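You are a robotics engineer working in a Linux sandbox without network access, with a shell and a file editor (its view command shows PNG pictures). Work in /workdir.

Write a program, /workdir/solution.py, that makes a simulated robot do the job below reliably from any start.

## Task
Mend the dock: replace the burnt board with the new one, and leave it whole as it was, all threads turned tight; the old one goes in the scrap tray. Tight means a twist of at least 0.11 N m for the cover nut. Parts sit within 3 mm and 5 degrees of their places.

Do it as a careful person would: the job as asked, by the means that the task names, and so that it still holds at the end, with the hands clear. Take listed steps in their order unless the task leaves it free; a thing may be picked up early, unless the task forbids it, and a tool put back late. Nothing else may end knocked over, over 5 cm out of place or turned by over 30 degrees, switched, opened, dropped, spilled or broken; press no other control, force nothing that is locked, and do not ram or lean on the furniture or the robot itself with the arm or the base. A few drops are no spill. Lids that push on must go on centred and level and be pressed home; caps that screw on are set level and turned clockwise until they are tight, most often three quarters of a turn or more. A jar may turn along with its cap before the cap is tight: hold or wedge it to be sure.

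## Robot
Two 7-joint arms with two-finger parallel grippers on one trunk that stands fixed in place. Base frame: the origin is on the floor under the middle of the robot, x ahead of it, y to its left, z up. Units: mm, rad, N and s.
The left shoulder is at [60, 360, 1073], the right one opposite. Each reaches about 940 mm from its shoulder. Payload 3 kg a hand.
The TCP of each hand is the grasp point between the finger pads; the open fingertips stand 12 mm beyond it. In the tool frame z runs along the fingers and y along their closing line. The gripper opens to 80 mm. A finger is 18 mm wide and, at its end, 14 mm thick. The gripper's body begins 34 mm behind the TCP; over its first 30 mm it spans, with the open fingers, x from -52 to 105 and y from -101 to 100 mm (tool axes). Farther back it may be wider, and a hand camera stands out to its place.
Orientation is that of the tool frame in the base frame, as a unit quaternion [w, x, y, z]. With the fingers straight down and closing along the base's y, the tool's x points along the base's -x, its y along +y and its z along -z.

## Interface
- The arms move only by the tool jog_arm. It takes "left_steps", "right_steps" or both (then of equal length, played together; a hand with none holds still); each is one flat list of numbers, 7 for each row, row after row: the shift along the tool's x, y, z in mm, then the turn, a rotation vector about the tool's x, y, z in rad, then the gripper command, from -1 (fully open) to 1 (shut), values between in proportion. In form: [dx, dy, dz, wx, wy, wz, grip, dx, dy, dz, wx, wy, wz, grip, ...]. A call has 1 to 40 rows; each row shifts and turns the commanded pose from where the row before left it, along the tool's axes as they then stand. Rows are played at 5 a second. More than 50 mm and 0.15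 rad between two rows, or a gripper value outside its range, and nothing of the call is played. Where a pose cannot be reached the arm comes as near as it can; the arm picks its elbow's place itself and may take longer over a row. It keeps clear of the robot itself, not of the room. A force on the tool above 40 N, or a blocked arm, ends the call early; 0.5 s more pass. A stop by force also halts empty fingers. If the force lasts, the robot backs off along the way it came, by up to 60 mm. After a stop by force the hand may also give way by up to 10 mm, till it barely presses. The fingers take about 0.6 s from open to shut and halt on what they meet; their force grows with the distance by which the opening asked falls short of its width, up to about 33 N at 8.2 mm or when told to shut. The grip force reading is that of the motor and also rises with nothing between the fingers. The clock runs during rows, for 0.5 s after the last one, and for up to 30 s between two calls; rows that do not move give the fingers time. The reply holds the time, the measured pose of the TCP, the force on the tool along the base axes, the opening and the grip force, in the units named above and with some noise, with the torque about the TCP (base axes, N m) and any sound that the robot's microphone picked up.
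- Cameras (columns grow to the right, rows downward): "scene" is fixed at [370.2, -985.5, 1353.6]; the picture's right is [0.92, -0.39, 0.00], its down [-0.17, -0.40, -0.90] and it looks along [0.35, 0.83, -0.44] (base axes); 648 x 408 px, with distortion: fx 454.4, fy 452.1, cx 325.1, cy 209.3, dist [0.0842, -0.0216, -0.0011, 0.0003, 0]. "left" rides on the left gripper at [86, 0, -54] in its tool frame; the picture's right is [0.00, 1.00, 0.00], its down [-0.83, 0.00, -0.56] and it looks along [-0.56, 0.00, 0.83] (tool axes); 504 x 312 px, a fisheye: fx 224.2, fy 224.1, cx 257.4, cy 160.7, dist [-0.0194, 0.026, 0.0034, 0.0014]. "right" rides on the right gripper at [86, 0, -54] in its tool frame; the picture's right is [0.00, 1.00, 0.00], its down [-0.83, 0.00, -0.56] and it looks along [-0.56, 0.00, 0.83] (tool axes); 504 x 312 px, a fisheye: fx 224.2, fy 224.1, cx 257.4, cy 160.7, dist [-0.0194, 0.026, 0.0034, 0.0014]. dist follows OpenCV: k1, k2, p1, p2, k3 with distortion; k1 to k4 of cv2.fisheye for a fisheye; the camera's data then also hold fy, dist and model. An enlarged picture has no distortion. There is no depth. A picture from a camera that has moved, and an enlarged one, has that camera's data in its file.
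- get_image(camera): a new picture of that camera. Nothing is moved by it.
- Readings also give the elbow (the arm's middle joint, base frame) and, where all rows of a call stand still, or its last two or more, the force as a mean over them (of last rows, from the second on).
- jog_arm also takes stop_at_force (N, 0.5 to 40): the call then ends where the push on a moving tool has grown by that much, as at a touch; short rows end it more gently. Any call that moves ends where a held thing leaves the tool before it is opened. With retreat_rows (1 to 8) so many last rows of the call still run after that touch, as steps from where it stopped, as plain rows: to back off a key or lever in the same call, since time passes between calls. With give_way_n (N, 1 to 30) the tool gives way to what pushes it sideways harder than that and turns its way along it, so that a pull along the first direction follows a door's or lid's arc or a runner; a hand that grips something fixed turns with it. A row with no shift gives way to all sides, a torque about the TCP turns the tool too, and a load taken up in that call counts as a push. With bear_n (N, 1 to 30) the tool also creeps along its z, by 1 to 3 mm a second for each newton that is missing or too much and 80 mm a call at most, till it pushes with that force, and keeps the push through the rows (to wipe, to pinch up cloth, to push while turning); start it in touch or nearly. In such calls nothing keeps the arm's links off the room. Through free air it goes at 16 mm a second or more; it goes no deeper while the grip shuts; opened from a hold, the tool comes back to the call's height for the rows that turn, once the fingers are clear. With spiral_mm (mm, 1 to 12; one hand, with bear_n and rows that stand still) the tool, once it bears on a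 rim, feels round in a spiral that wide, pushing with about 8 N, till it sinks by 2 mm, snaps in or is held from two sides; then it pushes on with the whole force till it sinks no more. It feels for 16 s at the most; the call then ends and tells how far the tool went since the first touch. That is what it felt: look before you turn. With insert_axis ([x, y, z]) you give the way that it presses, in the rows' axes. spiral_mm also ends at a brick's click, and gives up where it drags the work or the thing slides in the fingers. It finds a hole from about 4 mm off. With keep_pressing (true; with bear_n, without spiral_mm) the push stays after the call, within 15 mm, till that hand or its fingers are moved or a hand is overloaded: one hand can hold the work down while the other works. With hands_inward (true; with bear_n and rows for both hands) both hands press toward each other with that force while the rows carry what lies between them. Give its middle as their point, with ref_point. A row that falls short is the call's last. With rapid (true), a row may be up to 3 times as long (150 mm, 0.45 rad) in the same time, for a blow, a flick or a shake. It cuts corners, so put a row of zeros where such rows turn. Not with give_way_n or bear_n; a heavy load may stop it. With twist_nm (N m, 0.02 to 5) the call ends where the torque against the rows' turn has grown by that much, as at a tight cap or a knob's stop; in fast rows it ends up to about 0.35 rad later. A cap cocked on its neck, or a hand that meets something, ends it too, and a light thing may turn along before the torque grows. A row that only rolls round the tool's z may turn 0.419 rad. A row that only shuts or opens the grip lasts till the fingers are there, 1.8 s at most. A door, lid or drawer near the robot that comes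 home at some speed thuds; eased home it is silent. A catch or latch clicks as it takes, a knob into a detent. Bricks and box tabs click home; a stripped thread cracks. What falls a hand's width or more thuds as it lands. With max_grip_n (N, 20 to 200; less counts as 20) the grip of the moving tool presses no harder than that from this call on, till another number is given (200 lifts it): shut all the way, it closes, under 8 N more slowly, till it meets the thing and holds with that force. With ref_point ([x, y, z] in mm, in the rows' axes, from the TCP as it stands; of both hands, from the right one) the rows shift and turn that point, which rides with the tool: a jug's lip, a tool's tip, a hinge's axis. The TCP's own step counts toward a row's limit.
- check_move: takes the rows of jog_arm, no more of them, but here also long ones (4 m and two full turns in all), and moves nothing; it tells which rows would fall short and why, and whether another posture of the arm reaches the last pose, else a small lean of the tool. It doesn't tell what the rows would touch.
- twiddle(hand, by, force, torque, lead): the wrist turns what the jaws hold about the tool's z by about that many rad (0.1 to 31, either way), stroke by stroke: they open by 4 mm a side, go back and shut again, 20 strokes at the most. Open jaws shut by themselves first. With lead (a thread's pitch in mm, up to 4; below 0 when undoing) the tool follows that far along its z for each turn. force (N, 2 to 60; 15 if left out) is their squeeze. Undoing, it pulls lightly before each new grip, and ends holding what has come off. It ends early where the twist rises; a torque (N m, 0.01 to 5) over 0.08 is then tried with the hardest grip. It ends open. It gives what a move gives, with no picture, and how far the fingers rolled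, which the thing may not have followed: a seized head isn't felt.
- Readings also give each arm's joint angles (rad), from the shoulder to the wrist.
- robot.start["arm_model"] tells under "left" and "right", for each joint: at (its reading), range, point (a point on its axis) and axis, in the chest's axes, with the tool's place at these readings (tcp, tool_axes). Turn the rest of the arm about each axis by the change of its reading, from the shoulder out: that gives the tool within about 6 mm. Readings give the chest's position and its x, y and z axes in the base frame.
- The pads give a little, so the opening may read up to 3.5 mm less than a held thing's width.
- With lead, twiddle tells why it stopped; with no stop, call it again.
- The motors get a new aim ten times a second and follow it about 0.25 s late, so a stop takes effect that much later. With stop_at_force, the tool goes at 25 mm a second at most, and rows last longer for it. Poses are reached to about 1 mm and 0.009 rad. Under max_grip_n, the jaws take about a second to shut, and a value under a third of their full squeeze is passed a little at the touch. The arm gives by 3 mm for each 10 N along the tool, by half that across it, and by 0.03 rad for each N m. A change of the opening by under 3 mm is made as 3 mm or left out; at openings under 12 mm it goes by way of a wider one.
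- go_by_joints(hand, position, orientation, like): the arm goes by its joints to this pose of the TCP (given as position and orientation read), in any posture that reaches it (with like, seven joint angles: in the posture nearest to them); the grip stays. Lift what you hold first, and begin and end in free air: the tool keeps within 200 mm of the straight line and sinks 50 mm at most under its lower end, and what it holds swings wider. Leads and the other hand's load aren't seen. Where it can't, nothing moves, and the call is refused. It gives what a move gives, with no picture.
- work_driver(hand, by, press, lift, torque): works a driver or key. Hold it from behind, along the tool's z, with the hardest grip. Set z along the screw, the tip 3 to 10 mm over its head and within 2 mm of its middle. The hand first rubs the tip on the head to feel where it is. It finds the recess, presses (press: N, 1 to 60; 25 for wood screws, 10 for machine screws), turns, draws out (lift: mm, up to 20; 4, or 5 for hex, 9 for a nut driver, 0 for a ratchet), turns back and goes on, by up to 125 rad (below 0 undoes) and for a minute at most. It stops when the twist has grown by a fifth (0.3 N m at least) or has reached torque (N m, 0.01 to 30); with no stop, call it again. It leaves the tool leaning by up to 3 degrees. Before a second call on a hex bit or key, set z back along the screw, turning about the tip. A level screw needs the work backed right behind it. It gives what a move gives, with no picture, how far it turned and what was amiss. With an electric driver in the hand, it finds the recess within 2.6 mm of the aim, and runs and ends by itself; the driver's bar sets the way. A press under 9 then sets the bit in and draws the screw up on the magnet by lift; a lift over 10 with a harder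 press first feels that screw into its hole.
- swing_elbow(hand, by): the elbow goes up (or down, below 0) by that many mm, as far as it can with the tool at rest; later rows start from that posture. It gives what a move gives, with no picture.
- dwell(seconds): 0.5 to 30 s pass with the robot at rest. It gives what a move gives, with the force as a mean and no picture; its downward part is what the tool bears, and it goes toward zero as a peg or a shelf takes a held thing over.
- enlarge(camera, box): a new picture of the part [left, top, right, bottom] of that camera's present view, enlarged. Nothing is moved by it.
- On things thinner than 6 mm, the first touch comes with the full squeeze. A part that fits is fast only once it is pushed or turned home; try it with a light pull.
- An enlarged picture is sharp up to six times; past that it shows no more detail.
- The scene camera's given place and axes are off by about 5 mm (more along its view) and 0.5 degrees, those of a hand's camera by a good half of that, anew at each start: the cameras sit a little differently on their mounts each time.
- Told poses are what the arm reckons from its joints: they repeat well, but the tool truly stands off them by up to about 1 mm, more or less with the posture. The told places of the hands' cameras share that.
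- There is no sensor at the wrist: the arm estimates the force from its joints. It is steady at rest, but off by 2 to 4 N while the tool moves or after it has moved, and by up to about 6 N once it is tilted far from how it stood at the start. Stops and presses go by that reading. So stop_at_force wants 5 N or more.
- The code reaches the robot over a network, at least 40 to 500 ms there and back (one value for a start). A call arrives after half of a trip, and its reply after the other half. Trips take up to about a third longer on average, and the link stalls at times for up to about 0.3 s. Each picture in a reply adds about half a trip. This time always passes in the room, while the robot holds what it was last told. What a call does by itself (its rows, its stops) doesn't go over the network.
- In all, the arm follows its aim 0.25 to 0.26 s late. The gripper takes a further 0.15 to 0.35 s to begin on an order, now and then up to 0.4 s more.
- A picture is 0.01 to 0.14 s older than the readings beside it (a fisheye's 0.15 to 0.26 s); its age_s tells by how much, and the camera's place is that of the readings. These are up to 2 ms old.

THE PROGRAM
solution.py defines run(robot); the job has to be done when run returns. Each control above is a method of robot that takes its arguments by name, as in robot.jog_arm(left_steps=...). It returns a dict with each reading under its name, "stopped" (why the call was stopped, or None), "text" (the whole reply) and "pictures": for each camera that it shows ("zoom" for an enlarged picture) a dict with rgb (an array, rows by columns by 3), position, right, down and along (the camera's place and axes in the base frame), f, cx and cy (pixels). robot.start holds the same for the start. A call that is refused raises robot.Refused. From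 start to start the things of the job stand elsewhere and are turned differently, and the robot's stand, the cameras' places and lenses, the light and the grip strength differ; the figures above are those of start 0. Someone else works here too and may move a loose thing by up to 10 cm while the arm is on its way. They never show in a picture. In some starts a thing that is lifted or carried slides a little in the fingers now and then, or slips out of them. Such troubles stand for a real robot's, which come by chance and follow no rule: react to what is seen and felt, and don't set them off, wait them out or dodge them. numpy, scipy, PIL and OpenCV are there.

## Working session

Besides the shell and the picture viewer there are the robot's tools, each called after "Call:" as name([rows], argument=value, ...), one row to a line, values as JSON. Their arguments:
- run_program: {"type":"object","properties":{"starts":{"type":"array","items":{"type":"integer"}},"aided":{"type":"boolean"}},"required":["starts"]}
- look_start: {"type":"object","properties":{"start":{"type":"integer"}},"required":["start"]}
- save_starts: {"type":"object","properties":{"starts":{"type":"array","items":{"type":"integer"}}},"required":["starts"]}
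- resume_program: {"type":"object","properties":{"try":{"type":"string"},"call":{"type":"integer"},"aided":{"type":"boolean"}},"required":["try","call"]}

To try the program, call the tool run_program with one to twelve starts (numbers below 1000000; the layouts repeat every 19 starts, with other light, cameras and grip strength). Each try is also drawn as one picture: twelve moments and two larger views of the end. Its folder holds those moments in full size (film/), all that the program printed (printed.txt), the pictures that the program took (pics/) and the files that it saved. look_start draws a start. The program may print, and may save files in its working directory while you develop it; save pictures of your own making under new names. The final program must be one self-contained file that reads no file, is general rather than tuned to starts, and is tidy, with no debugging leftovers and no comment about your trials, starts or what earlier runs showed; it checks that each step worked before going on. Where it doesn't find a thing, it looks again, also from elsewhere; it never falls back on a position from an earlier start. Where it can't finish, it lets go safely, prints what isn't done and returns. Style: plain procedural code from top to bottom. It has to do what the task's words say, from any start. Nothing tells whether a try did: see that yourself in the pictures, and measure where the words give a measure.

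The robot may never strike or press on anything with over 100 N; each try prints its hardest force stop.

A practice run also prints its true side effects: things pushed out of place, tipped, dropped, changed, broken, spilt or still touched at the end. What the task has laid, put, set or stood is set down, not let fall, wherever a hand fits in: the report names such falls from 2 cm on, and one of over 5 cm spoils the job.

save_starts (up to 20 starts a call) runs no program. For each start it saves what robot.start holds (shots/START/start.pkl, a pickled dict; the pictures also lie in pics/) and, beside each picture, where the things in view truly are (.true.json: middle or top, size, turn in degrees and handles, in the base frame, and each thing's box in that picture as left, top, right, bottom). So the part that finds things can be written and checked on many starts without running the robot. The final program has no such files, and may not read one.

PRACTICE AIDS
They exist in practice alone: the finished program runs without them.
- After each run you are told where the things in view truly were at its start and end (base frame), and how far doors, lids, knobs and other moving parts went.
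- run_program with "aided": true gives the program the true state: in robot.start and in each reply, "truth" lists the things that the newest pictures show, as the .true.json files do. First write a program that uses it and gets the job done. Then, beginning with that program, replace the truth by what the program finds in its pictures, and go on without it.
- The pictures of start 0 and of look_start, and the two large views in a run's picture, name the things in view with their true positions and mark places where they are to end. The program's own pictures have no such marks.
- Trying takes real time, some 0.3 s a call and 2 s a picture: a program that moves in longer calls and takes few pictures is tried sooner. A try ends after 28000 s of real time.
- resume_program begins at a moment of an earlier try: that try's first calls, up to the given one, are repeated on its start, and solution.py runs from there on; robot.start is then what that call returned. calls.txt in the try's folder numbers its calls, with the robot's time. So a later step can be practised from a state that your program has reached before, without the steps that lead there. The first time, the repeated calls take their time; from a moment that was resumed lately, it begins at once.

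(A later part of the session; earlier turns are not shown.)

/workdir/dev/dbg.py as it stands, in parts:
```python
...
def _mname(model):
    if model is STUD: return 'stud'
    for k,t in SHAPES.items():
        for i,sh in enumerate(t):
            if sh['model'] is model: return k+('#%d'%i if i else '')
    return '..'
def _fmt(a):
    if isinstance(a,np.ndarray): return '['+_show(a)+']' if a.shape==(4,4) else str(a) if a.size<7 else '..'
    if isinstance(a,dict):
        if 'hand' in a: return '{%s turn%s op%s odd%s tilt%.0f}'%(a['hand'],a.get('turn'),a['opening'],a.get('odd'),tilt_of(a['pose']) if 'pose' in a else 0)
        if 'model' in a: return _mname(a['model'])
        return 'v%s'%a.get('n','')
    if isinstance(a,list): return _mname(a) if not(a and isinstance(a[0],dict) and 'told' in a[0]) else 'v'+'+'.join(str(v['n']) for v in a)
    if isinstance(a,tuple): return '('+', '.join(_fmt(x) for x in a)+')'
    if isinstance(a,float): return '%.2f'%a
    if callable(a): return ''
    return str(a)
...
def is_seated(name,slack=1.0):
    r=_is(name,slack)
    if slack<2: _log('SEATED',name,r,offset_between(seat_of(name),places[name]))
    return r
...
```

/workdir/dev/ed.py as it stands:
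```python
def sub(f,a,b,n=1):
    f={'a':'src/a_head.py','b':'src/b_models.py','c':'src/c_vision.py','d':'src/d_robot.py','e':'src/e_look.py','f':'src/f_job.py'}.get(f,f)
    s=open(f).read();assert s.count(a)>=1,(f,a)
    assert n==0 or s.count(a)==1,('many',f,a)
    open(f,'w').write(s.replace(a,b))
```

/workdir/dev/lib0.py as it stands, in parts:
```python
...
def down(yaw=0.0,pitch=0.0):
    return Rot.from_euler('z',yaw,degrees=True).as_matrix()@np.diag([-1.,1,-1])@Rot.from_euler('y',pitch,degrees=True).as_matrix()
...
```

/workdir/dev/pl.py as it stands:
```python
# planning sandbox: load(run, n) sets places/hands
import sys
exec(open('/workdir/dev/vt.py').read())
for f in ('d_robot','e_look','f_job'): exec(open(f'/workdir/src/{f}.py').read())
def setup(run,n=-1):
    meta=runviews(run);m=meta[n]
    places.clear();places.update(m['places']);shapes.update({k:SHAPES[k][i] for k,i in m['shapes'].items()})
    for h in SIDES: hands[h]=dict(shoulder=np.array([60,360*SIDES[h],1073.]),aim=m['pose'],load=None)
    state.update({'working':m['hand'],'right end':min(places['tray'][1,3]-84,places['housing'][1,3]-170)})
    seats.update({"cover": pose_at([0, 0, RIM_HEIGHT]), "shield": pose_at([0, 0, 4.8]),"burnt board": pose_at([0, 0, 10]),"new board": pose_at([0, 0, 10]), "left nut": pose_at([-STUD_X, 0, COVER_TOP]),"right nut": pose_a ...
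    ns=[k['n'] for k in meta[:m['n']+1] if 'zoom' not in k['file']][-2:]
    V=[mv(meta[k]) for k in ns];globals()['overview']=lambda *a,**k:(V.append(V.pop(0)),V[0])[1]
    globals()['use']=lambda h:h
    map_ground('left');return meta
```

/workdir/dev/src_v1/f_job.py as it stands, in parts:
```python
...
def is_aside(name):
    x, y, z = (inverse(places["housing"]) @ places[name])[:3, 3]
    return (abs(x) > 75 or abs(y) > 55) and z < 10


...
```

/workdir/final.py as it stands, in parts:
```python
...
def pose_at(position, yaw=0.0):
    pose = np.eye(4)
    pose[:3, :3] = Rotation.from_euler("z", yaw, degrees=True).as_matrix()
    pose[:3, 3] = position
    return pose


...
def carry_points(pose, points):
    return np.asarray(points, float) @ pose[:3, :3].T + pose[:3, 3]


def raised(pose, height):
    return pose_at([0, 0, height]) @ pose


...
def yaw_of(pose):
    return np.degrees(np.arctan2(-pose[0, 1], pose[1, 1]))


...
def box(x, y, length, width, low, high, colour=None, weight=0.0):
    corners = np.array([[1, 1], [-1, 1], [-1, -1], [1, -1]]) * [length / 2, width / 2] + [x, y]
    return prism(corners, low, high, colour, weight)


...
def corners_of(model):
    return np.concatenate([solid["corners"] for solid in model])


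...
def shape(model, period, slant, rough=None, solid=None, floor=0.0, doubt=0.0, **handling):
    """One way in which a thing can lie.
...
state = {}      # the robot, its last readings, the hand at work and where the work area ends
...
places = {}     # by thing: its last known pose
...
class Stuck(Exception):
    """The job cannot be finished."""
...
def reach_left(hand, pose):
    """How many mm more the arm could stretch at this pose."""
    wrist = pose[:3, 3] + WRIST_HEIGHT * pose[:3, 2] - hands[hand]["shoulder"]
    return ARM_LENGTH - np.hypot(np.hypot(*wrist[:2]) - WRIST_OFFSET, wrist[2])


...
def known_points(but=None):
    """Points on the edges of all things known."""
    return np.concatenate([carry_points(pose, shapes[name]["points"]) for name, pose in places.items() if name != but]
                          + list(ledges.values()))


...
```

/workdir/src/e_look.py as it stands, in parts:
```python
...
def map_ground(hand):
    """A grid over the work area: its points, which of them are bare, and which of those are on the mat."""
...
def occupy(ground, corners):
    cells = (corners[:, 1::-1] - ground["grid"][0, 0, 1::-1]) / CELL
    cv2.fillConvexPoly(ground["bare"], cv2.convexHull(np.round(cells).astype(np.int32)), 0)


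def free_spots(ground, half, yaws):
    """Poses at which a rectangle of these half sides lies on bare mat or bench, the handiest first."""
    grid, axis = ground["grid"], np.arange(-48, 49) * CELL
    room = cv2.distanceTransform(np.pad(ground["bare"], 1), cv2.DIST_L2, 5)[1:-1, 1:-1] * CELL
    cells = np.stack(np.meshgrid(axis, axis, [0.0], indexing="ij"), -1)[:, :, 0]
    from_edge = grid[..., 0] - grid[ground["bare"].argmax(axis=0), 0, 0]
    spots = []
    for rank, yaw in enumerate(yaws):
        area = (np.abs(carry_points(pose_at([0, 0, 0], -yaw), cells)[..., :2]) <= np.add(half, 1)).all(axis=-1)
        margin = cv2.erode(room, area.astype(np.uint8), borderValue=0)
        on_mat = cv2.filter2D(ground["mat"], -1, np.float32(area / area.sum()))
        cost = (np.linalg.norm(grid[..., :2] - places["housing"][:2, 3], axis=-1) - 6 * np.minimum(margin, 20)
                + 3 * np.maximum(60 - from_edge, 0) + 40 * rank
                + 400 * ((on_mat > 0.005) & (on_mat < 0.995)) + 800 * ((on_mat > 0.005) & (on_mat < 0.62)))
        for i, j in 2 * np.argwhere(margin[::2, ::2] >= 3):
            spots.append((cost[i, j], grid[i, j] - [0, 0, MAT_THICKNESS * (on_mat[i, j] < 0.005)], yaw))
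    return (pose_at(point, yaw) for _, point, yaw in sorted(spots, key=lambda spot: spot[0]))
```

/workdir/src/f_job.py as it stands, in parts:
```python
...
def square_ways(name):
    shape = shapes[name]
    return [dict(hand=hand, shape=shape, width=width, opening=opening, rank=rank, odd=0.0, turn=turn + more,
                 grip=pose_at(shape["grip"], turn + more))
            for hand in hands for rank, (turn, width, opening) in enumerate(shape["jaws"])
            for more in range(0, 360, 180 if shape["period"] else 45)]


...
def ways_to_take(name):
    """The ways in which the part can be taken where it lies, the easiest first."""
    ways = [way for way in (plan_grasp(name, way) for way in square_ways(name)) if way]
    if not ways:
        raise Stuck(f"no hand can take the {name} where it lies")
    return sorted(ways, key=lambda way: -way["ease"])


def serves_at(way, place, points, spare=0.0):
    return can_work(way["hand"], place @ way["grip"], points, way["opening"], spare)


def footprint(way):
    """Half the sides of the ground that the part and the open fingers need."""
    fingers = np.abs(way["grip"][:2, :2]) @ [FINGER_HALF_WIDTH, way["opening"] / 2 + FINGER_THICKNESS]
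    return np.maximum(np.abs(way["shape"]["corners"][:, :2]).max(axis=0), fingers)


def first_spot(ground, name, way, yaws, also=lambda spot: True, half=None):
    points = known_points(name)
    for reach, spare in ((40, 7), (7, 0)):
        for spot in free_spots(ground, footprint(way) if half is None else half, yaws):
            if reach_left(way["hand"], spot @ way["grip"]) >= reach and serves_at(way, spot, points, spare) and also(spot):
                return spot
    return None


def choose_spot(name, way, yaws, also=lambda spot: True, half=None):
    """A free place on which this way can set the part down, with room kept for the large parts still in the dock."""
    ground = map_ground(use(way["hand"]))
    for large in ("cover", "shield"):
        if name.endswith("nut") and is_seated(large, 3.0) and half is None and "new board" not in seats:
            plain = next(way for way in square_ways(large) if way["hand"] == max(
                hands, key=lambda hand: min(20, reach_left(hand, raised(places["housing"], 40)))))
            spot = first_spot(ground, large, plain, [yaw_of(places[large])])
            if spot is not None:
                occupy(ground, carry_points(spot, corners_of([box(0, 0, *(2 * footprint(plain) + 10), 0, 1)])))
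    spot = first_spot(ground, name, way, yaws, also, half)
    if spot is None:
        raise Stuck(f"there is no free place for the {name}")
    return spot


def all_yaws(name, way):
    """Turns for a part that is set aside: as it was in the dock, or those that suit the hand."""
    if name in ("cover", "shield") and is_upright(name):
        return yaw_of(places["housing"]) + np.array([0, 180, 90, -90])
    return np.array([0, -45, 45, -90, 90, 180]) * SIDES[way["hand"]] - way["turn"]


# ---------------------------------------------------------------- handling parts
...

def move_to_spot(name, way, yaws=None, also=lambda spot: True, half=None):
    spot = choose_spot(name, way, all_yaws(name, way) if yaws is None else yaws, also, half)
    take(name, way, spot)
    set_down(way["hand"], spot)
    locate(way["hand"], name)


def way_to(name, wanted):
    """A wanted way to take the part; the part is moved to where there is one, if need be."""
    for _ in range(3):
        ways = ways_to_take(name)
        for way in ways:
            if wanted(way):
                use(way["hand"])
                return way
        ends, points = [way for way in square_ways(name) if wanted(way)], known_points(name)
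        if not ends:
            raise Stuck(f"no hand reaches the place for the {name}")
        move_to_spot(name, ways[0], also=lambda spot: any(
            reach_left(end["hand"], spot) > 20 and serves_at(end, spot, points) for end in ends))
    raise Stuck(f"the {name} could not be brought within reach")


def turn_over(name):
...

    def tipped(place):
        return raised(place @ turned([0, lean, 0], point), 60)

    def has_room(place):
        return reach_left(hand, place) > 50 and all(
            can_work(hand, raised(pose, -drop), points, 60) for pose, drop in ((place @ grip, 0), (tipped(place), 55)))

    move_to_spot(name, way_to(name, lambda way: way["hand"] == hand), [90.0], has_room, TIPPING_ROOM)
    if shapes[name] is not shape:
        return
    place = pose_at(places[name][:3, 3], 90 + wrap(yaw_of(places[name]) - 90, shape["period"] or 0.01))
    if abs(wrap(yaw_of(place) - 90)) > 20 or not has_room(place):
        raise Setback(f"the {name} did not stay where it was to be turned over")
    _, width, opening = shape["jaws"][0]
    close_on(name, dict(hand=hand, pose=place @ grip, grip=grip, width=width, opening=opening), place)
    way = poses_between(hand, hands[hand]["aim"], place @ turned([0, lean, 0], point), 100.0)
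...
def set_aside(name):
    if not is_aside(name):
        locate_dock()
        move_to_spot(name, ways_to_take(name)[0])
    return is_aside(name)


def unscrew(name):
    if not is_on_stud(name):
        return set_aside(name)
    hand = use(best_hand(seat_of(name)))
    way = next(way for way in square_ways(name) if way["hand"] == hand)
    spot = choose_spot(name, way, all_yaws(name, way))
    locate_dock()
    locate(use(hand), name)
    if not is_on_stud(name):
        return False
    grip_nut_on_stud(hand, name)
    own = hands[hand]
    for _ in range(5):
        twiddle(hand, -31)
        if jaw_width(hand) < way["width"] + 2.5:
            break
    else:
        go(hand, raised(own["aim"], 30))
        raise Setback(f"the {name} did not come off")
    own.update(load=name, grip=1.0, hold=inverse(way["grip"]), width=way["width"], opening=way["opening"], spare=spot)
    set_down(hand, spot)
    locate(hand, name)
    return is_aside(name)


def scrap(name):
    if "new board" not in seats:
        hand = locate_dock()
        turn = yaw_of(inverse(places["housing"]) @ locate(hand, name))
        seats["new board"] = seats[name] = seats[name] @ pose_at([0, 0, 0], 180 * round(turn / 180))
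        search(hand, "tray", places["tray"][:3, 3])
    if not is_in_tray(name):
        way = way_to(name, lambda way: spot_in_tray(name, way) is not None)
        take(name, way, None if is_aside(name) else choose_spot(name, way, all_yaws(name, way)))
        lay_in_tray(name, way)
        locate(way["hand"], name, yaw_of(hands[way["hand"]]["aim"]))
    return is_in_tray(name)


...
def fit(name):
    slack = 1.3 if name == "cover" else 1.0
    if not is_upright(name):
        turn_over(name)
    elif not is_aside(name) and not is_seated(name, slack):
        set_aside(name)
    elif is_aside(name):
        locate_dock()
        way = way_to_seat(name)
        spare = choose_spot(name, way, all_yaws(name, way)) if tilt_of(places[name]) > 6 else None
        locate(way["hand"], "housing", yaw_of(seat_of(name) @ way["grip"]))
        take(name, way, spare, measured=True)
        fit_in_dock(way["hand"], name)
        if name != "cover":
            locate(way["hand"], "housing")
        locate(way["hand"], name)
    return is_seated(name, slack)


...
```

```bash
cd /workdir && ls runs | tail -12; for r in $(ls runs | grep '^018'); do echo "== $r"; grep -E "twiddle|Setback|close_range|hold |Stopped|mended|align" runs/$r/log.txt | cut -c1-200 | head -80; done 2>/dev/null | head -170
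```

```text
015_start1
016_start1
017_start1
017_start10
017_start15
017_start3
018_start0
018_start11
018_start15
018_start2
018_start6
018_start7
== 018_start0
  91.7  align 1 [ 0.1   0.11 -0.11]
 170.2  twiddle -31 None -17.453 761.8 175.7 914.2 y94.0 t0.6 28.1
 242.8  twiddle -31 None -15.708 761.9 175.3 916.7 y94.3 t0.7 28.1
 273.2  twiddle -31 it has come off its thread and is still held -6.283 761.6 175.8 922.7 y94.6 t0.7 17.0
 326.2  align 1 [ 0.34  0.15 -0.28]
 404.1  twiddle -31 None -17.279 748.5 63.9 913.4 y83.7 t0.4 28.1
 476.5  twiddle -31 None -15.708 747.9 64.8 915.9 y83.8 t0.9 28.1
 506.8  twiddle -31 it has come off its thread and is still held -6.283 747.5 64.6 922.3 y83.7 t0.9 17.0
 785.0   close_range_bias left new board -> [-0.1 -0.0 -0.1 y-0.0 t0.5]
 795.8   hold -3.5 -0.3 18.1 y-179.8 t0.4 change [ 0.52  0.28 -0.08 -0.08  0.01 -0.15]
 802.8   hold -3.2 -0.1 17.8 y-179.8 t0.6 change [-0.21 -0.21  0.32 -0.04 -0.24 -0.02]
 809.8    align 4 [-0.1  -0.72 -0.25]
 848.6   close_range_bias left shield -> [-0.3 -0.1 -0.2 y-0.0 t0.3]
 864.6   hold 0.4 -0.7 27.5 y0.0 t0.3 change [-0.17  0.79  0.55  0.21 -0.19 -0.01]
 872.1   hold 0.6 -0.7 27.6 y-0.0 t0.3 change [-0.31  0.08 -0.08  0.09  0.07  0.04]
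 879.4    align 4 [-0.61  0.15 -0.13]
 886.1    hold 0.7 -0.6 27.6 y0.1 t2.6 change [ 1.15 -0.15  0.03 -0.11 -2.47 -0.1 ]
 890.1    align 2 [-0.07  0.14  0.01]
 923.7   close_range_bias left cover -> [0.3 -0.1 0.0 y-0.1 t0.1]
 936.4   hold -0.1 -0.6 19.3 y0.1 t0.1 change [ 1.25  0.59  0.3   0.07 -0.03 -0.08]
 941.6    align 1 [0.04 0.26 0.81]
 983.7   close_range_bias left left nut -> [0.0 0.0 -0.0 y0.0 t0.0]
 991.9  hold -0.0 -0.1 12.6 y-0.0 t0.0 change [ 0.02  0.13  0.84 -0.02  0.01  0.  ]
 996.7   align 2 [ 0.17  0.34 -0.06]
1060.7  twiddle 31 None 18.675 761.4 175.6 912.7 y144.6 t0.9 28.1
1120.2  twiddle 31 None 15.882 761.5 175.6 911.8 y134.1 t0.7 28.1
1154.8  twiddle 31 the twist at the wrist rose to the torque asked for 3.875 761.1 175.7 911.3 y-71.7 t0.5 28.1
1201.2   close_range_bias left right nut -> [0.0 0.1 -0.2 y0.0 t0.0]
1211.5  hold -0.0 -0.1 13.4 y0.0 t0.0 change [ 0.02  0.14  0.6  -0.02  0.01 -0.  ]
1218.0   align 3 [-0.01  0.01  0.36]
1283.0  twiddle 31 None 19.722 745.8 64.9 913.7 y129.8 t0.4 27.8
1342.7  twiddle 31 None 15.708 745.6 63.6 912.8 y129.7 t0.3 27.1
1374.6  twiddle 31 the twist at the wrist rose to the torque asked for 2.601 745.1 63.6 912.3 y-163.3 t0.2 26.2
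The dock is mended.
== 018_start11
  88.0  align 2 [ 0.09 -0.13  0.01]
 166.9  twiddle -31 None -17.279 697.8 -15.7 914.2 y83.7 t0.4 28.0
 239.8  twiddle -31 None -15.533 697.3 -14.4 916.6 y74.2 t0.6 28.0
 270.0  twiddle -31 it has come off its thread and is still held -6.283 696.4 -14.5 922.3 y74.3 t0.2 17.2
 353.5  align 2 [ 0.28 -0.06  0.15]
 421.7  twiddle -31 None -16.755 683.6 -126.0 914.4 y-125.7 t0.5 28.0
 494.1  twiddle -31 None -15.708 683.2 -126.2 916.8 y-125.3 t0.8 28.0
 524.2  twiddle -31 it has come off its thread and is still held -6.283 682.6 -126.6 922.2 y-125.2 t0.9 17.2
Stopped: there is no free place for the cover. Not done: lift off the cover; lift off the shield; scrap the burnt board; fit the new board; put back the shield; put back the cover; tighten the left nu
== 018_start15
 168.1  align 4 [-0.05  0.16 -0.44]
 236.7  twiddle -31 None -15.359 779.7 22.9 912.7 y70.8 t0.4 28.2
 310.8  twiddle -31 None -15.882 777.5 24.3 914.8 y81.2 t0.6 27.9
 354.7  twiddle -31 it has come off its thread and is still held -9.425 778.1 25.1 921.2 y81.8 t0.7 16.8
 420.5  align 4 [-0.4  -0.27  0.57]
 490.1  twiddle -31 None -16.581 776.3 -86.9 913.3 y-131.6 t0.4 28.2
 565.2  twiddle -31 None -15.708 775.8 -87.7 915.1 y-131.6 t0.6 28.2
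 595.5  twiddle -31 it has come off its thread and is still held -6.283 775.9 -88.0 920.6 y-131.8 t0.5 17.2
 900.7   close_range_bias right new board -> [0.6 0.0 0.0 y-0.1 t0.5]
 910.4   hold -3.2 -0.6 18.0 y179.8 t0.6 change [ 0.12  0.49 -0.21 -0.34 -0.39  0.16]
 917.8   hold -3.0 -0.4 17.7 y179.8 t0.6 change [-0.23 -0.22  0.3  -0.08  0.11  0.06]
 923.5    align 3 [-0.17  0.24 -0.17]
 957.3   close_range_bias right shield -> [0.7 0.2 0.2 y-0.0 t0.5]
 967.8   hold 0.8 -0.3 27.7 y-179.9 t0.4 change [-0.6   0.32  0.05  0.07 -0.14 -0.14]
 975.6   hold 0.7 -0.4 27.7 y-179.9 t0.4 change [ 0.07  0.14 -0.05  0.04 -0.04  0.01]
 978.1    align 1 [-0.1 -0.1  0.2]
Stopped: there is no free place for the cover. Not done: put back the cover; tighten the left nut; tighten the right nut; check the scrap tray.
== 018_start2
  96.9  align 3 [0.03 0.34 0.14]
 174.0  twiddle -31 None -17.453 646.5 0.6 913.9 y93.2 t0.5 28.2
 246.6  twiddle -31 None -15.359 646.8 1.1 915.2 y73.7 t0.3 27.9
 277.5  twiddle -31 it has come off its thread and is still held -6.632 646.8 1.6 921.4 y94.1 t0.5 16.7
 330.0  align 1 [ 0.03 -0.07  0.23]
 407.8  twiddle -31 None -17.104 632.8 -110.3 914.2 y72.9 t0.4 28.2
 480.1  twiddle -31 None -15.708 632.9 -110.3 916.1 y73.3 t0.6 28.2
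 510.5  twiddle -31 it has come off its thread and is still held -6.109 632.9 -109.6 922.1 y63.2 t0.6 17.2
Setback: the shield slipped out of the fingers.
 827.5   close_range_bias left new board -> [-0.7 0.1 0.1 y0.0 t0.3]
 837.4   hold -3.6 -0.5 17.8 y-0.1 t0.1 change [ 0.28  0.5  -0.19 -0.02  0.21  0.07]
 845.1   hold -3.5 -0.5 17.8 y-0.0 t0.1 change [-0.09 -0.08  0.02 -0.08 -0.07 -0.06]
 847.6    align 1 [-0.22 -0.18  0.29]
 882.6   close_range_bias left shield -> [0.1 -0.0 -0.4 y-0.0 t0.3]
 895.7   hold 0.6 -0.5 29.8 y0.1 t0.2 change [-0.57  0.48 -2.14 -0.09 -0.12 -0.05]
 903.7   hold 0.7 -0.6 30.0 y-0.0 t0.2 change [-0.08  0.04 -0.14 -0.01 -0.01  0.07]
 911.5    align 4 [ 0.35  0.23 -0.38]
 918.1    hold 1.1 -0.3 29.9 y0.0 t1.7 change [ 0.4  -0.27  0.04 -0.   -1.58 -0.05]
 920.8    align 1 [-0.08 -0.02  0.08]
 957.3   close_range_bias left cover -> [-0.0 0.1 0.1 y-0.0 t0.1]
 971.1   hold -0.4 -0.5 19.3 y0.4 t0.2 change [ 0.38  0.58 -0.06  0.11 -0.15 -0.37]
 981.9    align 4 [ 0.59 -0.33  0.01]
 989.7    hold -0.1 -0.4 25.4 y0.2 t0.4 change [-0.18 -0.2  -6.09 -0.18 -0.21  0.2 ]
 992.1    align 1 [ 0.07 -0.16  0.02]
1035.3   close_range_bias left left nut -> [0.0 0.1 0.1 y0.0 t0.0]
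1044.1  hold -0.0 -0.0 13.4 y0.0 t0.0 change [ 0.02  0.01 -0.09  0.    0.02 -0.  ]
1052.8   align 4 [-0.2   0.24  0.12]
1117.5  twiddle 31 None 19.897 646.7 0.8 913.7 y119.3 t0.6 27.3
1177.1  twiddle 31 None 15.708 645.7 1.8 911.5 y118.9 t0.9 26.2
1202.0  twiddle 31 the twist at the wrist rose to the torque asked for 2.601 645.6 2.0 911.3 y-171.2 t0.9 26.2
1253.8   close_range_bias left right nut -> [0.0 0.2 0.0 y0.0 t0.0]
1264.1  hold -0.0 -0.1 14.1 y0.0 t0.0 change [ 0.02  0.13 -0.04 -0.02  0.01 -0.  ]
1272.6   align 4 [-0.78  0.23  0.31]
1337.3  twiddle 31 None 19.199 632.4 -109.4 914.4 y114.5 t0.8 28.2
1397.0  twiddle 31 None 15.708 632.2 -109.7 911.8 y114.2 t1.0 26.2
1421.2  twiddle 31 the twist at the wrist rose to the torque asked for 2.548 631.7 -109.5 911.2 y157.6 t0.8 26.2
The dock is mended.
== 018_start6
 197.8  align 3 [-0.34 -0.21  0.27]
 275.8  twiddle -31 None -17.453 676.5 89.8 913.2 y97.3 t0.7 28.3
 348.0  twiddle -31 None -15.708 676.3 90.1 914.4 y97.5 t0.3 28.3
 378.3  twiddle -31 it has come off its thread and is still held -6.283 676.4 90.0 919.8 y97.9 t0.3 17.1
 436.9  align 3 [ 0.05  0.15 -0.19]
 514.2  twiddle -31 None -17.104 670.2 -20.8 913.2 y77.3 t0.6 28.3
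 586.5  twiddle -31 None -15.708 668.7 -21.7 914.9 y78.3 t0.8 28.3
 616.9  twiddle -31 it has come off its thread and is still held -6.283 668.8 -22.0 920.4 y78.2 t0.7 17.1
 939.5   close_range_bias right new board -> [0.2 0.2 0.3 y-0.1 t0.5]
 950.5   hold -2.3 0.2 17.0 y179.8 t0.5 change [-0.94 -0.2  -0.1   0.13 -0.28  0.22]
 958.2   hold -2.2 0.2 17.2 y179.7 t0.8 change [-0.02  0.04 -0.14  0.08 -0.24  0.09]
 960.7    align 1 [ 0.19 -0.11 -0.24]
 994.3   close_range_bias right shield -> [0.0 0.2 -0.2 y-0.0 t0.3]
1004.1   hold -0.0 0.2 27.7 y-179.9 t0.1 change [ 0.23 -0.2   0.3   0.08  0.04 -0.06]
1012.4   hold -0.1 -0.0 27.4 y-180.0 t0.2 change [ 0.14  0.22  0.23 -0.05 -0.06  0.04]
1020.2    align 4 [-0.01 -0.08 -0.03]
1071.9   close_range_bias left cover -> [0.1 -0.2 -0.0 y-0.0 t0.1]
1084.7   hold 0.0 -0.3 18.9 y-0.2 t0.1 change [ 0.28  0.33 -0.12 -0.04  0.08  0.2 ]
1090.4    align 1 [-0.06  0.12  0.22]
1134.5   close_range_bias left left nut -> [0.0 0.0 -0.3 y0.0 t0.0]
1142.8  hold -0.0 -0.1 13.1 y0.0 t0.0 change [ 0.02  0.11  0.99 -0.02  0.02  0.  ]
1151.4   align 4 [0.17 0.42 0.25]
1216.3  twiddle 31 None 19.024 675.0 92.0 915.1 y125.3 t0.3 27.7
1275.9  twiddle 31 None 15.708 675.3 91.4 916.0 y125.2 t0.5 26.9
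1308.8  twiddle 31 the twist at the wrist rose to the torque asked for 3.211 675.2 91.8 916.1 y-76.4 t1.2 25.8
1358.2   close_range_bias left right nut -> [0.0 0.1 -0.2 y0.0 t0.0]
1370.0  hold -0.0 -0.1 13.6 y0.0 t0.0 change [ 0.02  0.11  0.24 -0.02  0.01 -0.  ]
1378.8   align 4 [ 0.61 -0.09  0.07]
1444.2  twiddle 31 None 19.897 669.5 -19.7 914.1 y119.6 t0.8 28.3
1503.9  twiddle 31 None 15.708 669.3 -19.8 913.0 y119.1 t0.9 28.3
1545.5  twiddle 31 the twist at the wrist rose to the torque asked for 3.037 669.4 -20.2 913.0 y-73.2 t0.4 28.3
The dock is mended.
== 018_start7
  82.5  align 1 [-0.2   0.26 -0.72]
 159.8  twiddle -31 None -17.104 725.6 36.0 914.1 y81.1 t0.8 28.3
 232.2  twiddle -31 None -15.708 725.8 35.0 915.5 y81.5 t0.7 28.2
 262.4  twiddle -31 it has come off its thread and is still held -6.283 725.6 36.4 922.0 y81.4 t0.6 17.0
 342.8  align 4 [0.4  0.01 0.6 ]
 411.6  twiddle -31 None -16.581 727.4 -76.8 913.9 y-128.7 t0.3 28.3
 484.0  twiddle -31 None -15.708 727.0 -76.7 915.8 y-128.7 t0.3 28.2
 514.6  twiddle -31 it has come off its thread and is still held -6.283 726.0 -77.0 922.4 y-128.8 t0.4 17.0
Stopped: there is no free place for the cover. Not done: lift off the cover; lift off the shield; scrap the burnt board; fit the new board; put back the shield; put back the cover; tighten the left nu
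```

```bash
cd /workdir && ls runs/018_start0 runs/018_start6; tail -c 1500 runs/018_start6/printed.txt; echo; grep -n "twiddle" runs/018_start6/calls.txt | tail -6 | cut -c1-400; awk '$1+0>1130' runs/018_start6/log.txt | cut -c1-170 | head -70
```

```text
runs/018_start0:
calls.txt
film
film.png
log.txt
meta.pkl
pics
printed.txt
solution.py

runs/018_start6:
calls.txt
film
film.png
log.txt
meta.pkl
pics
printed.txt
solution.py
The dock is mended.
real 2177

353:353 1216.3 s twiddle
354:354 1275.9 s twiddle
355:355 1308.8 s twiddle
389:389 1444.2 s twiddle
390:390 1503.9 s twiddle
391:391 1545.5 s twiddle
1134.5   lower left [625.6 148.4 872.1 y-45.0 t0.0] -> 0.76
1134.5      fit v111 left nut 625.7 148.4 858.3 y-45.0 t0.0 s0.95
1134.5   close_range_bias left left nut -> [0.0 0.0 -0.3 y0.0 t0.0]
1142.8    fit v112 left nut 681.6 85.6 911.8 y-44.6 t0.1 s0.82
1142.8  hold -0.0 -0.1 13.1 y0.0 t0.0 change [ 0.02  0.11  0.99 -0.02  0.02  0.  ]
1142.8    fit v113 stud 675.8 90.8 896.9 y-93.5 t0.0 s0.83
1142.8  > push_home left left nut [676.2 91.0 901.9 y-44.8 t0.0] c347
1151.4   align 4 [0.17 0.42 0.25]
1154.2   lower left [676.1 90.9 915.0 y-44.8 t0.0] -> 1.05
1216.3  twiddle 31 None 19.024 675.0 92.0 915.1 y125.3 t0.3 27.7
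1275.9  twiddle 31 None 15.708 675.3 91.4 916.0 y125.2 t0.5 26.9
1308.8  twiddle 31 the twist at the wrist rose to the torque asked for 3.211 675.2 91.8 916.1 y-76.4 t1.2 25.8
1314.7    fit v114 cover 671.9 35.9 893.4 y-93.1 t0.4 s0.96
1323.1    fit v115+116 left nut 675.3 92.4 897.5 y-93.2 t0.0 s0.93
1323.1 screw_on -> True
1323.1 > screw_on right nut c363
1328.2    fit v117 cover 671.9 36.0 893.6 y-93.1 t0.3 s0.96
1337.2    fit v118+119 stud 668.6 -19.4 897.1 y-93.2 t0.0 s0.95
1348.1    fit v120+121 left nut 615.3 280.5 850.7 y0.2 t0.0 s0.86
1348.1  > close_on right nut {left turn0 op30 odd0.0 tilt0} [615.3 280.5 850.7 y0.2 t0.0] True c373
1358.2   lower left [615.3 280.5 864.2 y0.2 t0.0] -> 0.29
1358.2      fit v122 left nut 615.3 280.6 850.6 y0.2 t0.0 s0.90
1358.2   close_range_bias left right nut -> [0.0 0.1 -0.2 y0.0 t0.0]
1370.0    fit v123 left nut 676.8 -18.1 919.4 y0.1 t0.3 s0.76
1370.0  hold -0.0 -0.1 13.6 y0.0 t0.0 change [ 0.02  0.11  0.24 -0.02  0.01 -0.  ]
1370.0    fit v124 stud 668.4 -19.3 897.1 y-93.2 t0.0 s0.90
1370.0  > push_home left right nut [668.6 -19.4 902.1 y0.1 t0.0] c383
1378.8   align 4 [ 0.61 -0.09  0.07]
1381.5   lower left [668.6 -19.5 915.6 y0.1 t0.0] -> 0.57
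1444.2  twiddle 31 None 19.897 669.5 -19.7 914.1 y119.6 t0.8 28.3
1503.9  twiddle 31 None 15.708 669.3 -19.8 913.0 y119.1 t0.9 28.3
1545.5  twiddle 31 the twist at the wrist rose to the torque asked for 3.037 669.4 -20.2 913.0 y-73.2 t0.4 28.3
1551.8    fit v125 cover 672.7 34.9 893.5 y-92.6 t0.5 s0.93
1560.3    fit v126+127 left nut 669.9 -20.4 897.3 y-92.8 t0.0 s0.90
1560.3 screw_on -> True
1560.3 > park left c399
1571.7 > search right tray [ 719.73 -132.79  858.05] c401
1578.1  identify v129 tray [ 715.73 -130.79  858.86] [858.86] -> (0.87, tray, [720.5 -132.2 859.9 y60.7 t0.4])
1584.6   fit v130 burnt board 722.0 -129.6 862.7 y105.1 t0.5 s0.85
1584.6 > scrap burnt board c407
1584.6 scrap -> True
1584.6 > park right c407
```

```bash
cd /workdir && cat dev/gm.py | head -40; ls shots | head -30; ls shots/15 shots/15/pics 2>/dev/null
```

```text
# gm.py OUT run:n1,n2 ... -> ortho ground picture with bare map
import sys
exec(open('/workdir/dev/vt.py').read())
for f in ('d_robot','e_look','f_job'): exec(open(f'/workdir/src/{f}.py').read())
def setup(meta,m):
    places.clear();places.update(m['places']);shapes.update({k:SHAPES[k][i] for k,i in m['shapes'].items()})
ims=[]
for a in sys.argv[2:]:
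    run,ns=a.split(':');meta=runviews(run)
    if ns=='last': ns=[m['n'] for m in meta if 'zoom' not in m['file']][-2:]
    else: ns=list(map(int,ns.split(',')))
    setup(meta,meta[ns[-1]]);V=[mv(meta[n]) for n in ns];it=iter(V)
    overview=lambda *a,**k: next(it)
    g=map_ground('left');G=g['grid']
    fine=cv2.resize(G,None,fx=3,fy=3,interpolation=cv2.INTER_LINEAR);im=np.zeros(fine.shape,np.uint8)
    for v in V:
        px=to_pixels(v,fine-[0,0,4]);s=sample(v['seen'],px)>0.5;im[s]=sample(np.ascontiguousarray(v['rgb'][...,::-1]),px)[s]
    im=(255*(im/255.)**0.7).astype(np.uint8);b=cv2.resize(g['bare'],None,fx=3,fy=3,interpolation=cv2.INTER_NEAREST)>0
    im2=im.copy();im2[~b]=im2[~b]*[0.5,0.3,1]
    o=np.vstack([im[::-1,::-1],im2[::-1,::-1]]).copy();cv2.putText(o,'%s x%d..%d y%d..%d'%(run,G[0,0,0],G[-1,0,0],G[0,-1,1],G[0,0,1]),(5,20),0,0.7,(0,255,255),2);ims.append(o)
sheet(ims,sys.argv[1],2)
0
1
10
11
12
13
14
15
16
17
18
2
3
4
5
6
7
8
9
shots/15:
pics
start.pkl

shots/15/pics:
000_left.json
000_left.png
000_left.true.json
000_right.json
000_right.png
000_right.true.json
000_scene.json
000_scene.png
000_scene.true.json
```

View /workdir/runs/018_start15/film.png

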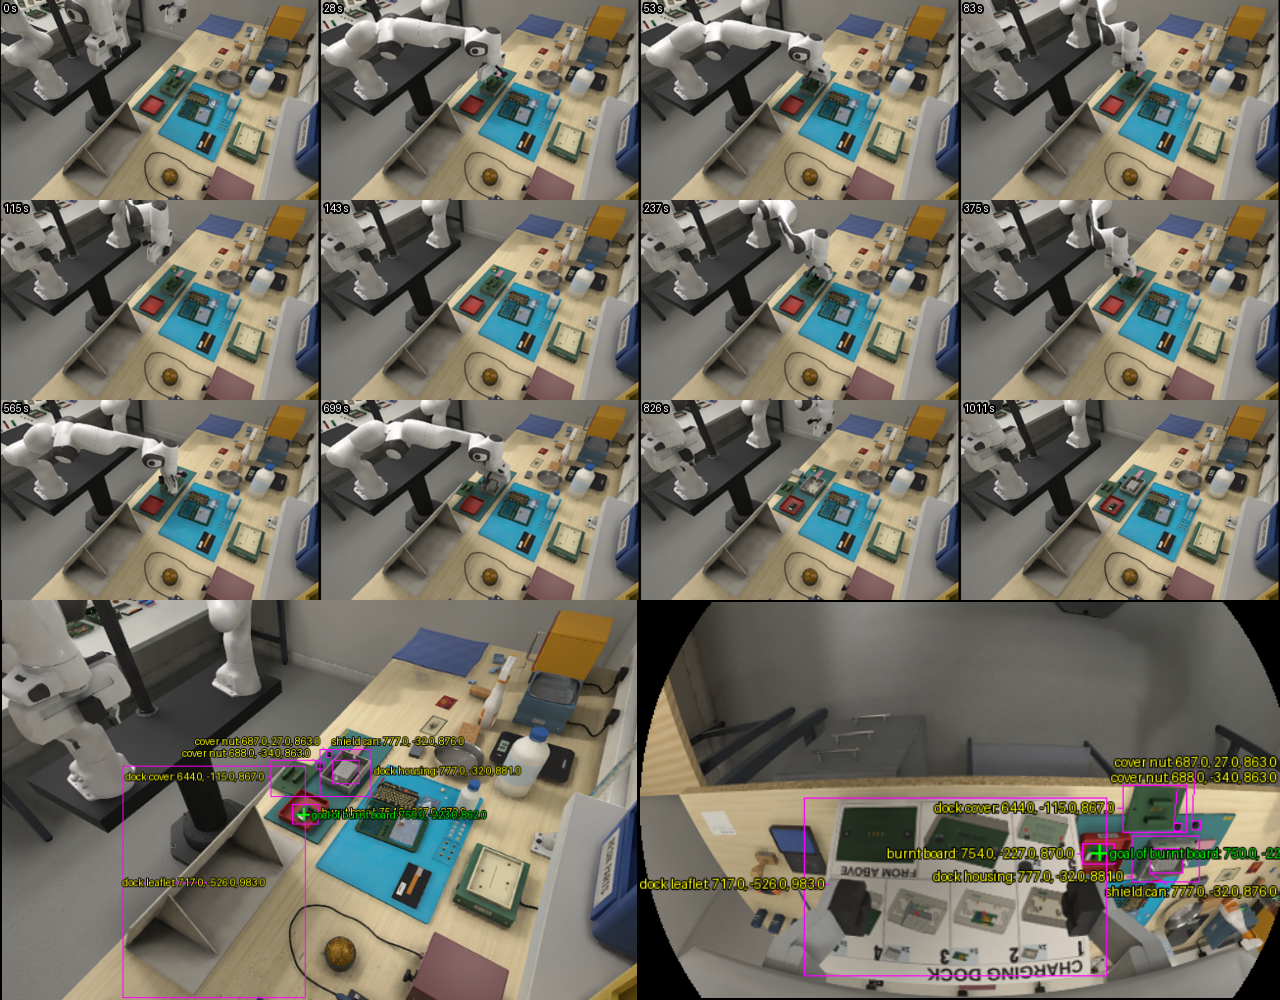

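```bash
cd /workdir && mkdir -p /tmp/m && OMP_NUM_THREADS=1 python3 dev/gm.py /tmp/m/a.png 018_start15:last 018_start7:last && grep -E "choose_spot|set_down|close_on|park" runs/018_start15/log.txt | cut -c1-200
```

```text
   0.0 > park right c0
   6.2  > park left c5
  66.3 > park right c29
 120.1  choose_spot left nut {left turn0 op30 odd0.0 tilt0} [  0 -45  45 -90  90 180] -> [688.4 -34.0 857.9 y-0.0 t0.0]
 120.1  > park left c48
 135.5  > park right c52
 354.7  > set_down left [688.4 -34.0 857.9 y-0.0 t0.0] c68
 374.9  > park left c77
 396.5  choose_spot right nut {right turn0 op30 odd0.0 tilt0} [   0   45  -45   90  -90 -180] -> [687.8 26.5 858.0 y-0.0 t0.0]
 595.5  > set_down right [687.8 26.5 858.0 y-0.0 t0.0] c99
 634.7   choose_spot cover {right turn180 op70 odd0.0 tilt0} [ -90.67   89.33   -0.67 -180.67]  None -> [645.5 -115.7 857.8 y-90.7 t0.0]
 640.1   > close_on cover {right turn180 op70 odd0.0 tilt0} [645.5 -115.7 857.8 y-90.7 t0.0] False c117
 655.7   > set_down right [645.5 -115.7 857.8 y-90.7 t0.0] c124
 687.1   choose_spot shield {right turn180 op58 odd0.0 tilt0} [ -90.8   89.2   -0.8 -180.8]  None -> [627.3 34.2 850.5 y-0.8 t0.0]
 692.6   > close_on shield {right turn180 op58 odd0.0 tilt0} [627.3 34.2 850.5 y-0.8 t0.0] False c140
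 707.4   > set_down right [627.3 34.2 850.5 y-0.8 t0.0] c147
 753.2  choose_spot burnt board {right turn180 op31 odd0.0 tilt0} [-180 -135 -225  -90 -270 -360] -> [627.1 100.1 850.4 y-180.0 t0.0]
 758.7  > close_on burnt board {right turn180 op31 odd0.0 tilt0} [627.1 100.1 850.4 y-180.0 t0.0] False c168
 781.4   > set_down right [753.7 -226.6 862.5 y81.8 t0.0] c177
 802.6    > park right c186
 826.2   choose_spot new board {left turn180 op31 odd0.0 tilt0} [-180 -225 -135 -270  -90    0]  None -> [699.3 70.3 858.3 y-180.0 t0.0]
 831.0   > close_on new board {left turn180 op31 odd0.0 tilt0} [699.3 70.3 858.3 y-180.0 t0.0] False c195
 845.7   > set_down left [699.3 70.3 858.3 y-180.0 t0.0] c202
 865.0  > park left c209
 891.1  > close_on new board {right turn180 op31 odd0.0 tilt0} [700.0 70.7 858.5 y-179.8 t0.0] True c216
 946.7  > close_on shield {right turn180 op58 odd0.0 tilt0} [627.3 33.9 850.5 y-0.3 t0.0] True c246
1004.1 > park right c276
```

View /tmp/m/a.png

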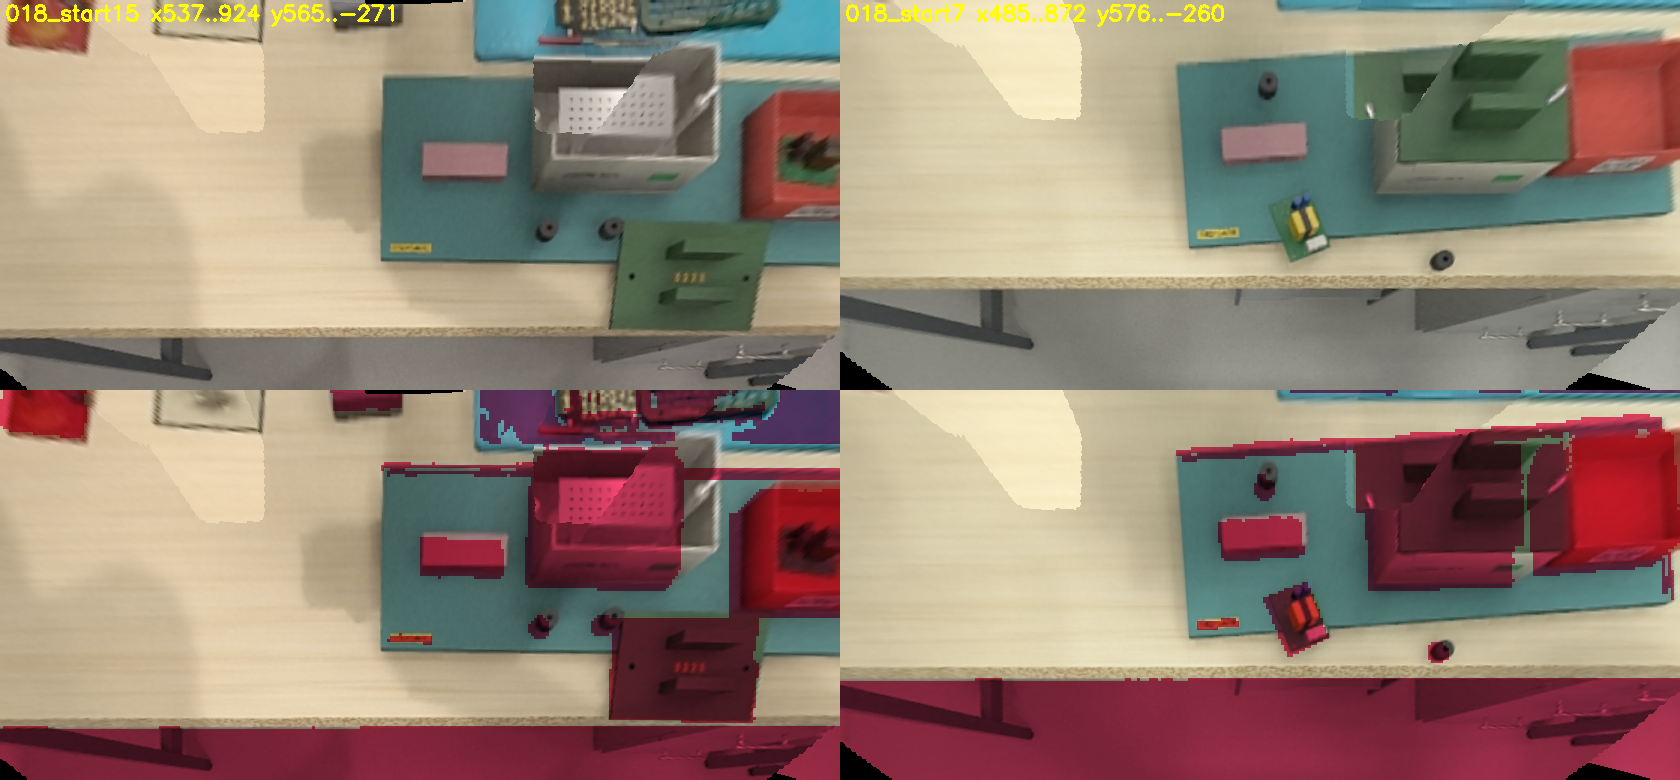

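```bash
cd /workdir && cat > /tmp/e1.py <<'EOF'
exec(open('dev/ed.py').read())
sub('e','''    """Poses at which a rectangle of these half sides lies on bare mat or bench, the handiest first."""''',
'''    """Costs and poses at which a rectangle of these half sides lies on bare mat or bench, the handiest first."""''')
sub('e','''    return (pose_at(point, yaw) for _, point, yaw in sorted(spots, key=lambda spot: spot[0]))''',
'''    return ((cost, pose_at(point, yaw)) for cost, point, yaw in sorted(spots, key=lambda spot: spot[0]))''')
sub('f','''rank=rank, odd=0.0, turn=turn + more,
                 grip=pose_at(shape["grip"], turn + more))''','''rank=rank, odd=0.0, ease=0.0,
                 turn=turn + more, grip=pose_at(shape["grip"], turn + more))''')
s=open('src/f_job.py').read()
a=s.index('def first_spot(');b=s.index('def all_yaws(')
s=s[:a]+'''def first_spot(ground, name, way, yaws, also=lambda spot: True, half=None):
    """The cost and the pose of the handiest free place on which this way can set the part down."""
    points = known_points(name)
    for reach, spare in ((40, 7), (7, 0)):
        for cost, spot in free_spots(ground, footprint(way) if half is None else half, yaws):
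            if reach_left(way["hand"], spot @ way["grip"]) >= reach and serves_at(way, spot, points, spare) and also(spot):
                return cost, spot
    return np.inf, None


def choose_spot(name, ways, yaws=None, also=lambda spot: True, half=None):
    """One of the ways, and a free place on which it can set the part down, which is None if there is none.

    Room is kept for the large parts that are still in the dock.
    """
    ground = map_ground(state["working"])
    for large in ("cover", "shield"):
        if name.endswith("nut") and is_seated(large, 3.0) and half is None and "new board" not in seats:
            plain = next(way for way in square_ways(large) if way["hand"] == max(
                hands, key=lambda hand: min(20, reach_left(hand, raised(places["housing"], 40)))))
            _, spot = first_spot(ground, large, plain, [yaw_of(places[large])])
            if spot is not None:
                occupy(ground, carry_points(spot, corners_of([box(0, 0, *(2 * footprint(plain) + 10), 0, 1)])))
    found = {}
    for way in ways:
        if found.get(way["hand"], [np.inf])[0] == np.inf:
            cost, spot = first_spot(ground, name, way, all_yaws(name, way) if yaws is None else yaws, also, half)
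            found[way["hand"]] = cost - 20 * way["ease"], way, spot
    return min(found.values(), key=lambda choice: choice[0])[1:]


'''+s[b:]
open('src/f_job.py','w').write(s)
sub('f','''def move_to_spot(name, way, yaws=None, also=lambda spot: True, half=None):
    spot = choose_spot(name, way, all_yaws(name, way) if yaws is None else yaws, also, half)
''','''def move_to_spot(name, ways, yaws=None, also=lambda spot: True, half=None):
    way, spot = choose_spot(name, ways, yaws, also, half)
    if spot is None:
        raise Stuck(f"there is no free place for the {name}")
''')
sub('f','move_to_spot(name, ways[0], also=','move_to_spot(name, ways, also=')
sub('f','''move_to_spot(name, way_to(name, lambda way: way["hand"] == hand), [90.0]''','''move_to_spot(name, [way_to(name, lambda way: way["hand"] == hand)], [90.0]''')
sub('f','move_to_spot(name, ways_to_take(name)[0])','move_to_spot(name, ways_to_take(name))')
sub('f','''    way = next(way for way in square_ways(name) if way["hand"] == hand)
    spot = choose_spot(name, way, all_yaws(name, way))
''','''    way, spot = choose_spot(name, [way for way in square_ways(name) if way["hand"] == hand][:1])
    if spot is None:
        raise Stuck(f"there is no free place for the {name}")
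''')
sub('f','None if is_aside(name) else choose_spot(name, way, all_yaws(name, way)))','None if is_aside(name) else choose_spot(name, [way])[1])')
sub('f','spare = choose_spot(name, way, all_yaws(name, way)) if tilt_of','spare = choose_spot(name, [way])[1] if tilt_of')
EOF
python3 /tmp/e1.py && python3 - <<'EOF'
s=open('/workdir/dev/dbg.py').read()
s=s.replace("""    if isinstance(a,list): return _mname(a) if""","""    if isinstance(a,list) and a and isinstance(a[0],dict) and 'hand' in a[0]: return '%d ways'%len(a)
    if isinstance(a,list): return _mname(a) if""")
open('/workdir/dev/dbg.py','w').write(s)
EOF
cat > /tmp/t.py <<'EOF'
exec(open('/workdir/dev/pl.py').read())
import time
for run in ('018_start7','018_start11'):
    setup(run);t=time.time()
    way,spot=choose_spot('cover',ways_to_take('cover'))
    print(run,way['hand'],way['turn'],way['odd'],spot[:3,3],yaw_of(spot),time.time()-t)
EOF
OMP_NUM_THREADS=1 python3 /tmp/t.py; dev/build.sh
```

```text
018_start7 left 0 0.0 [701.85 303.74 849.91] -89.42109640911417 0.2331235408782959
018_start11 left 0 0.0 [719.34 241.28 850.24] -97.06276229298003 0.23929166793823242
1737 final.py
```

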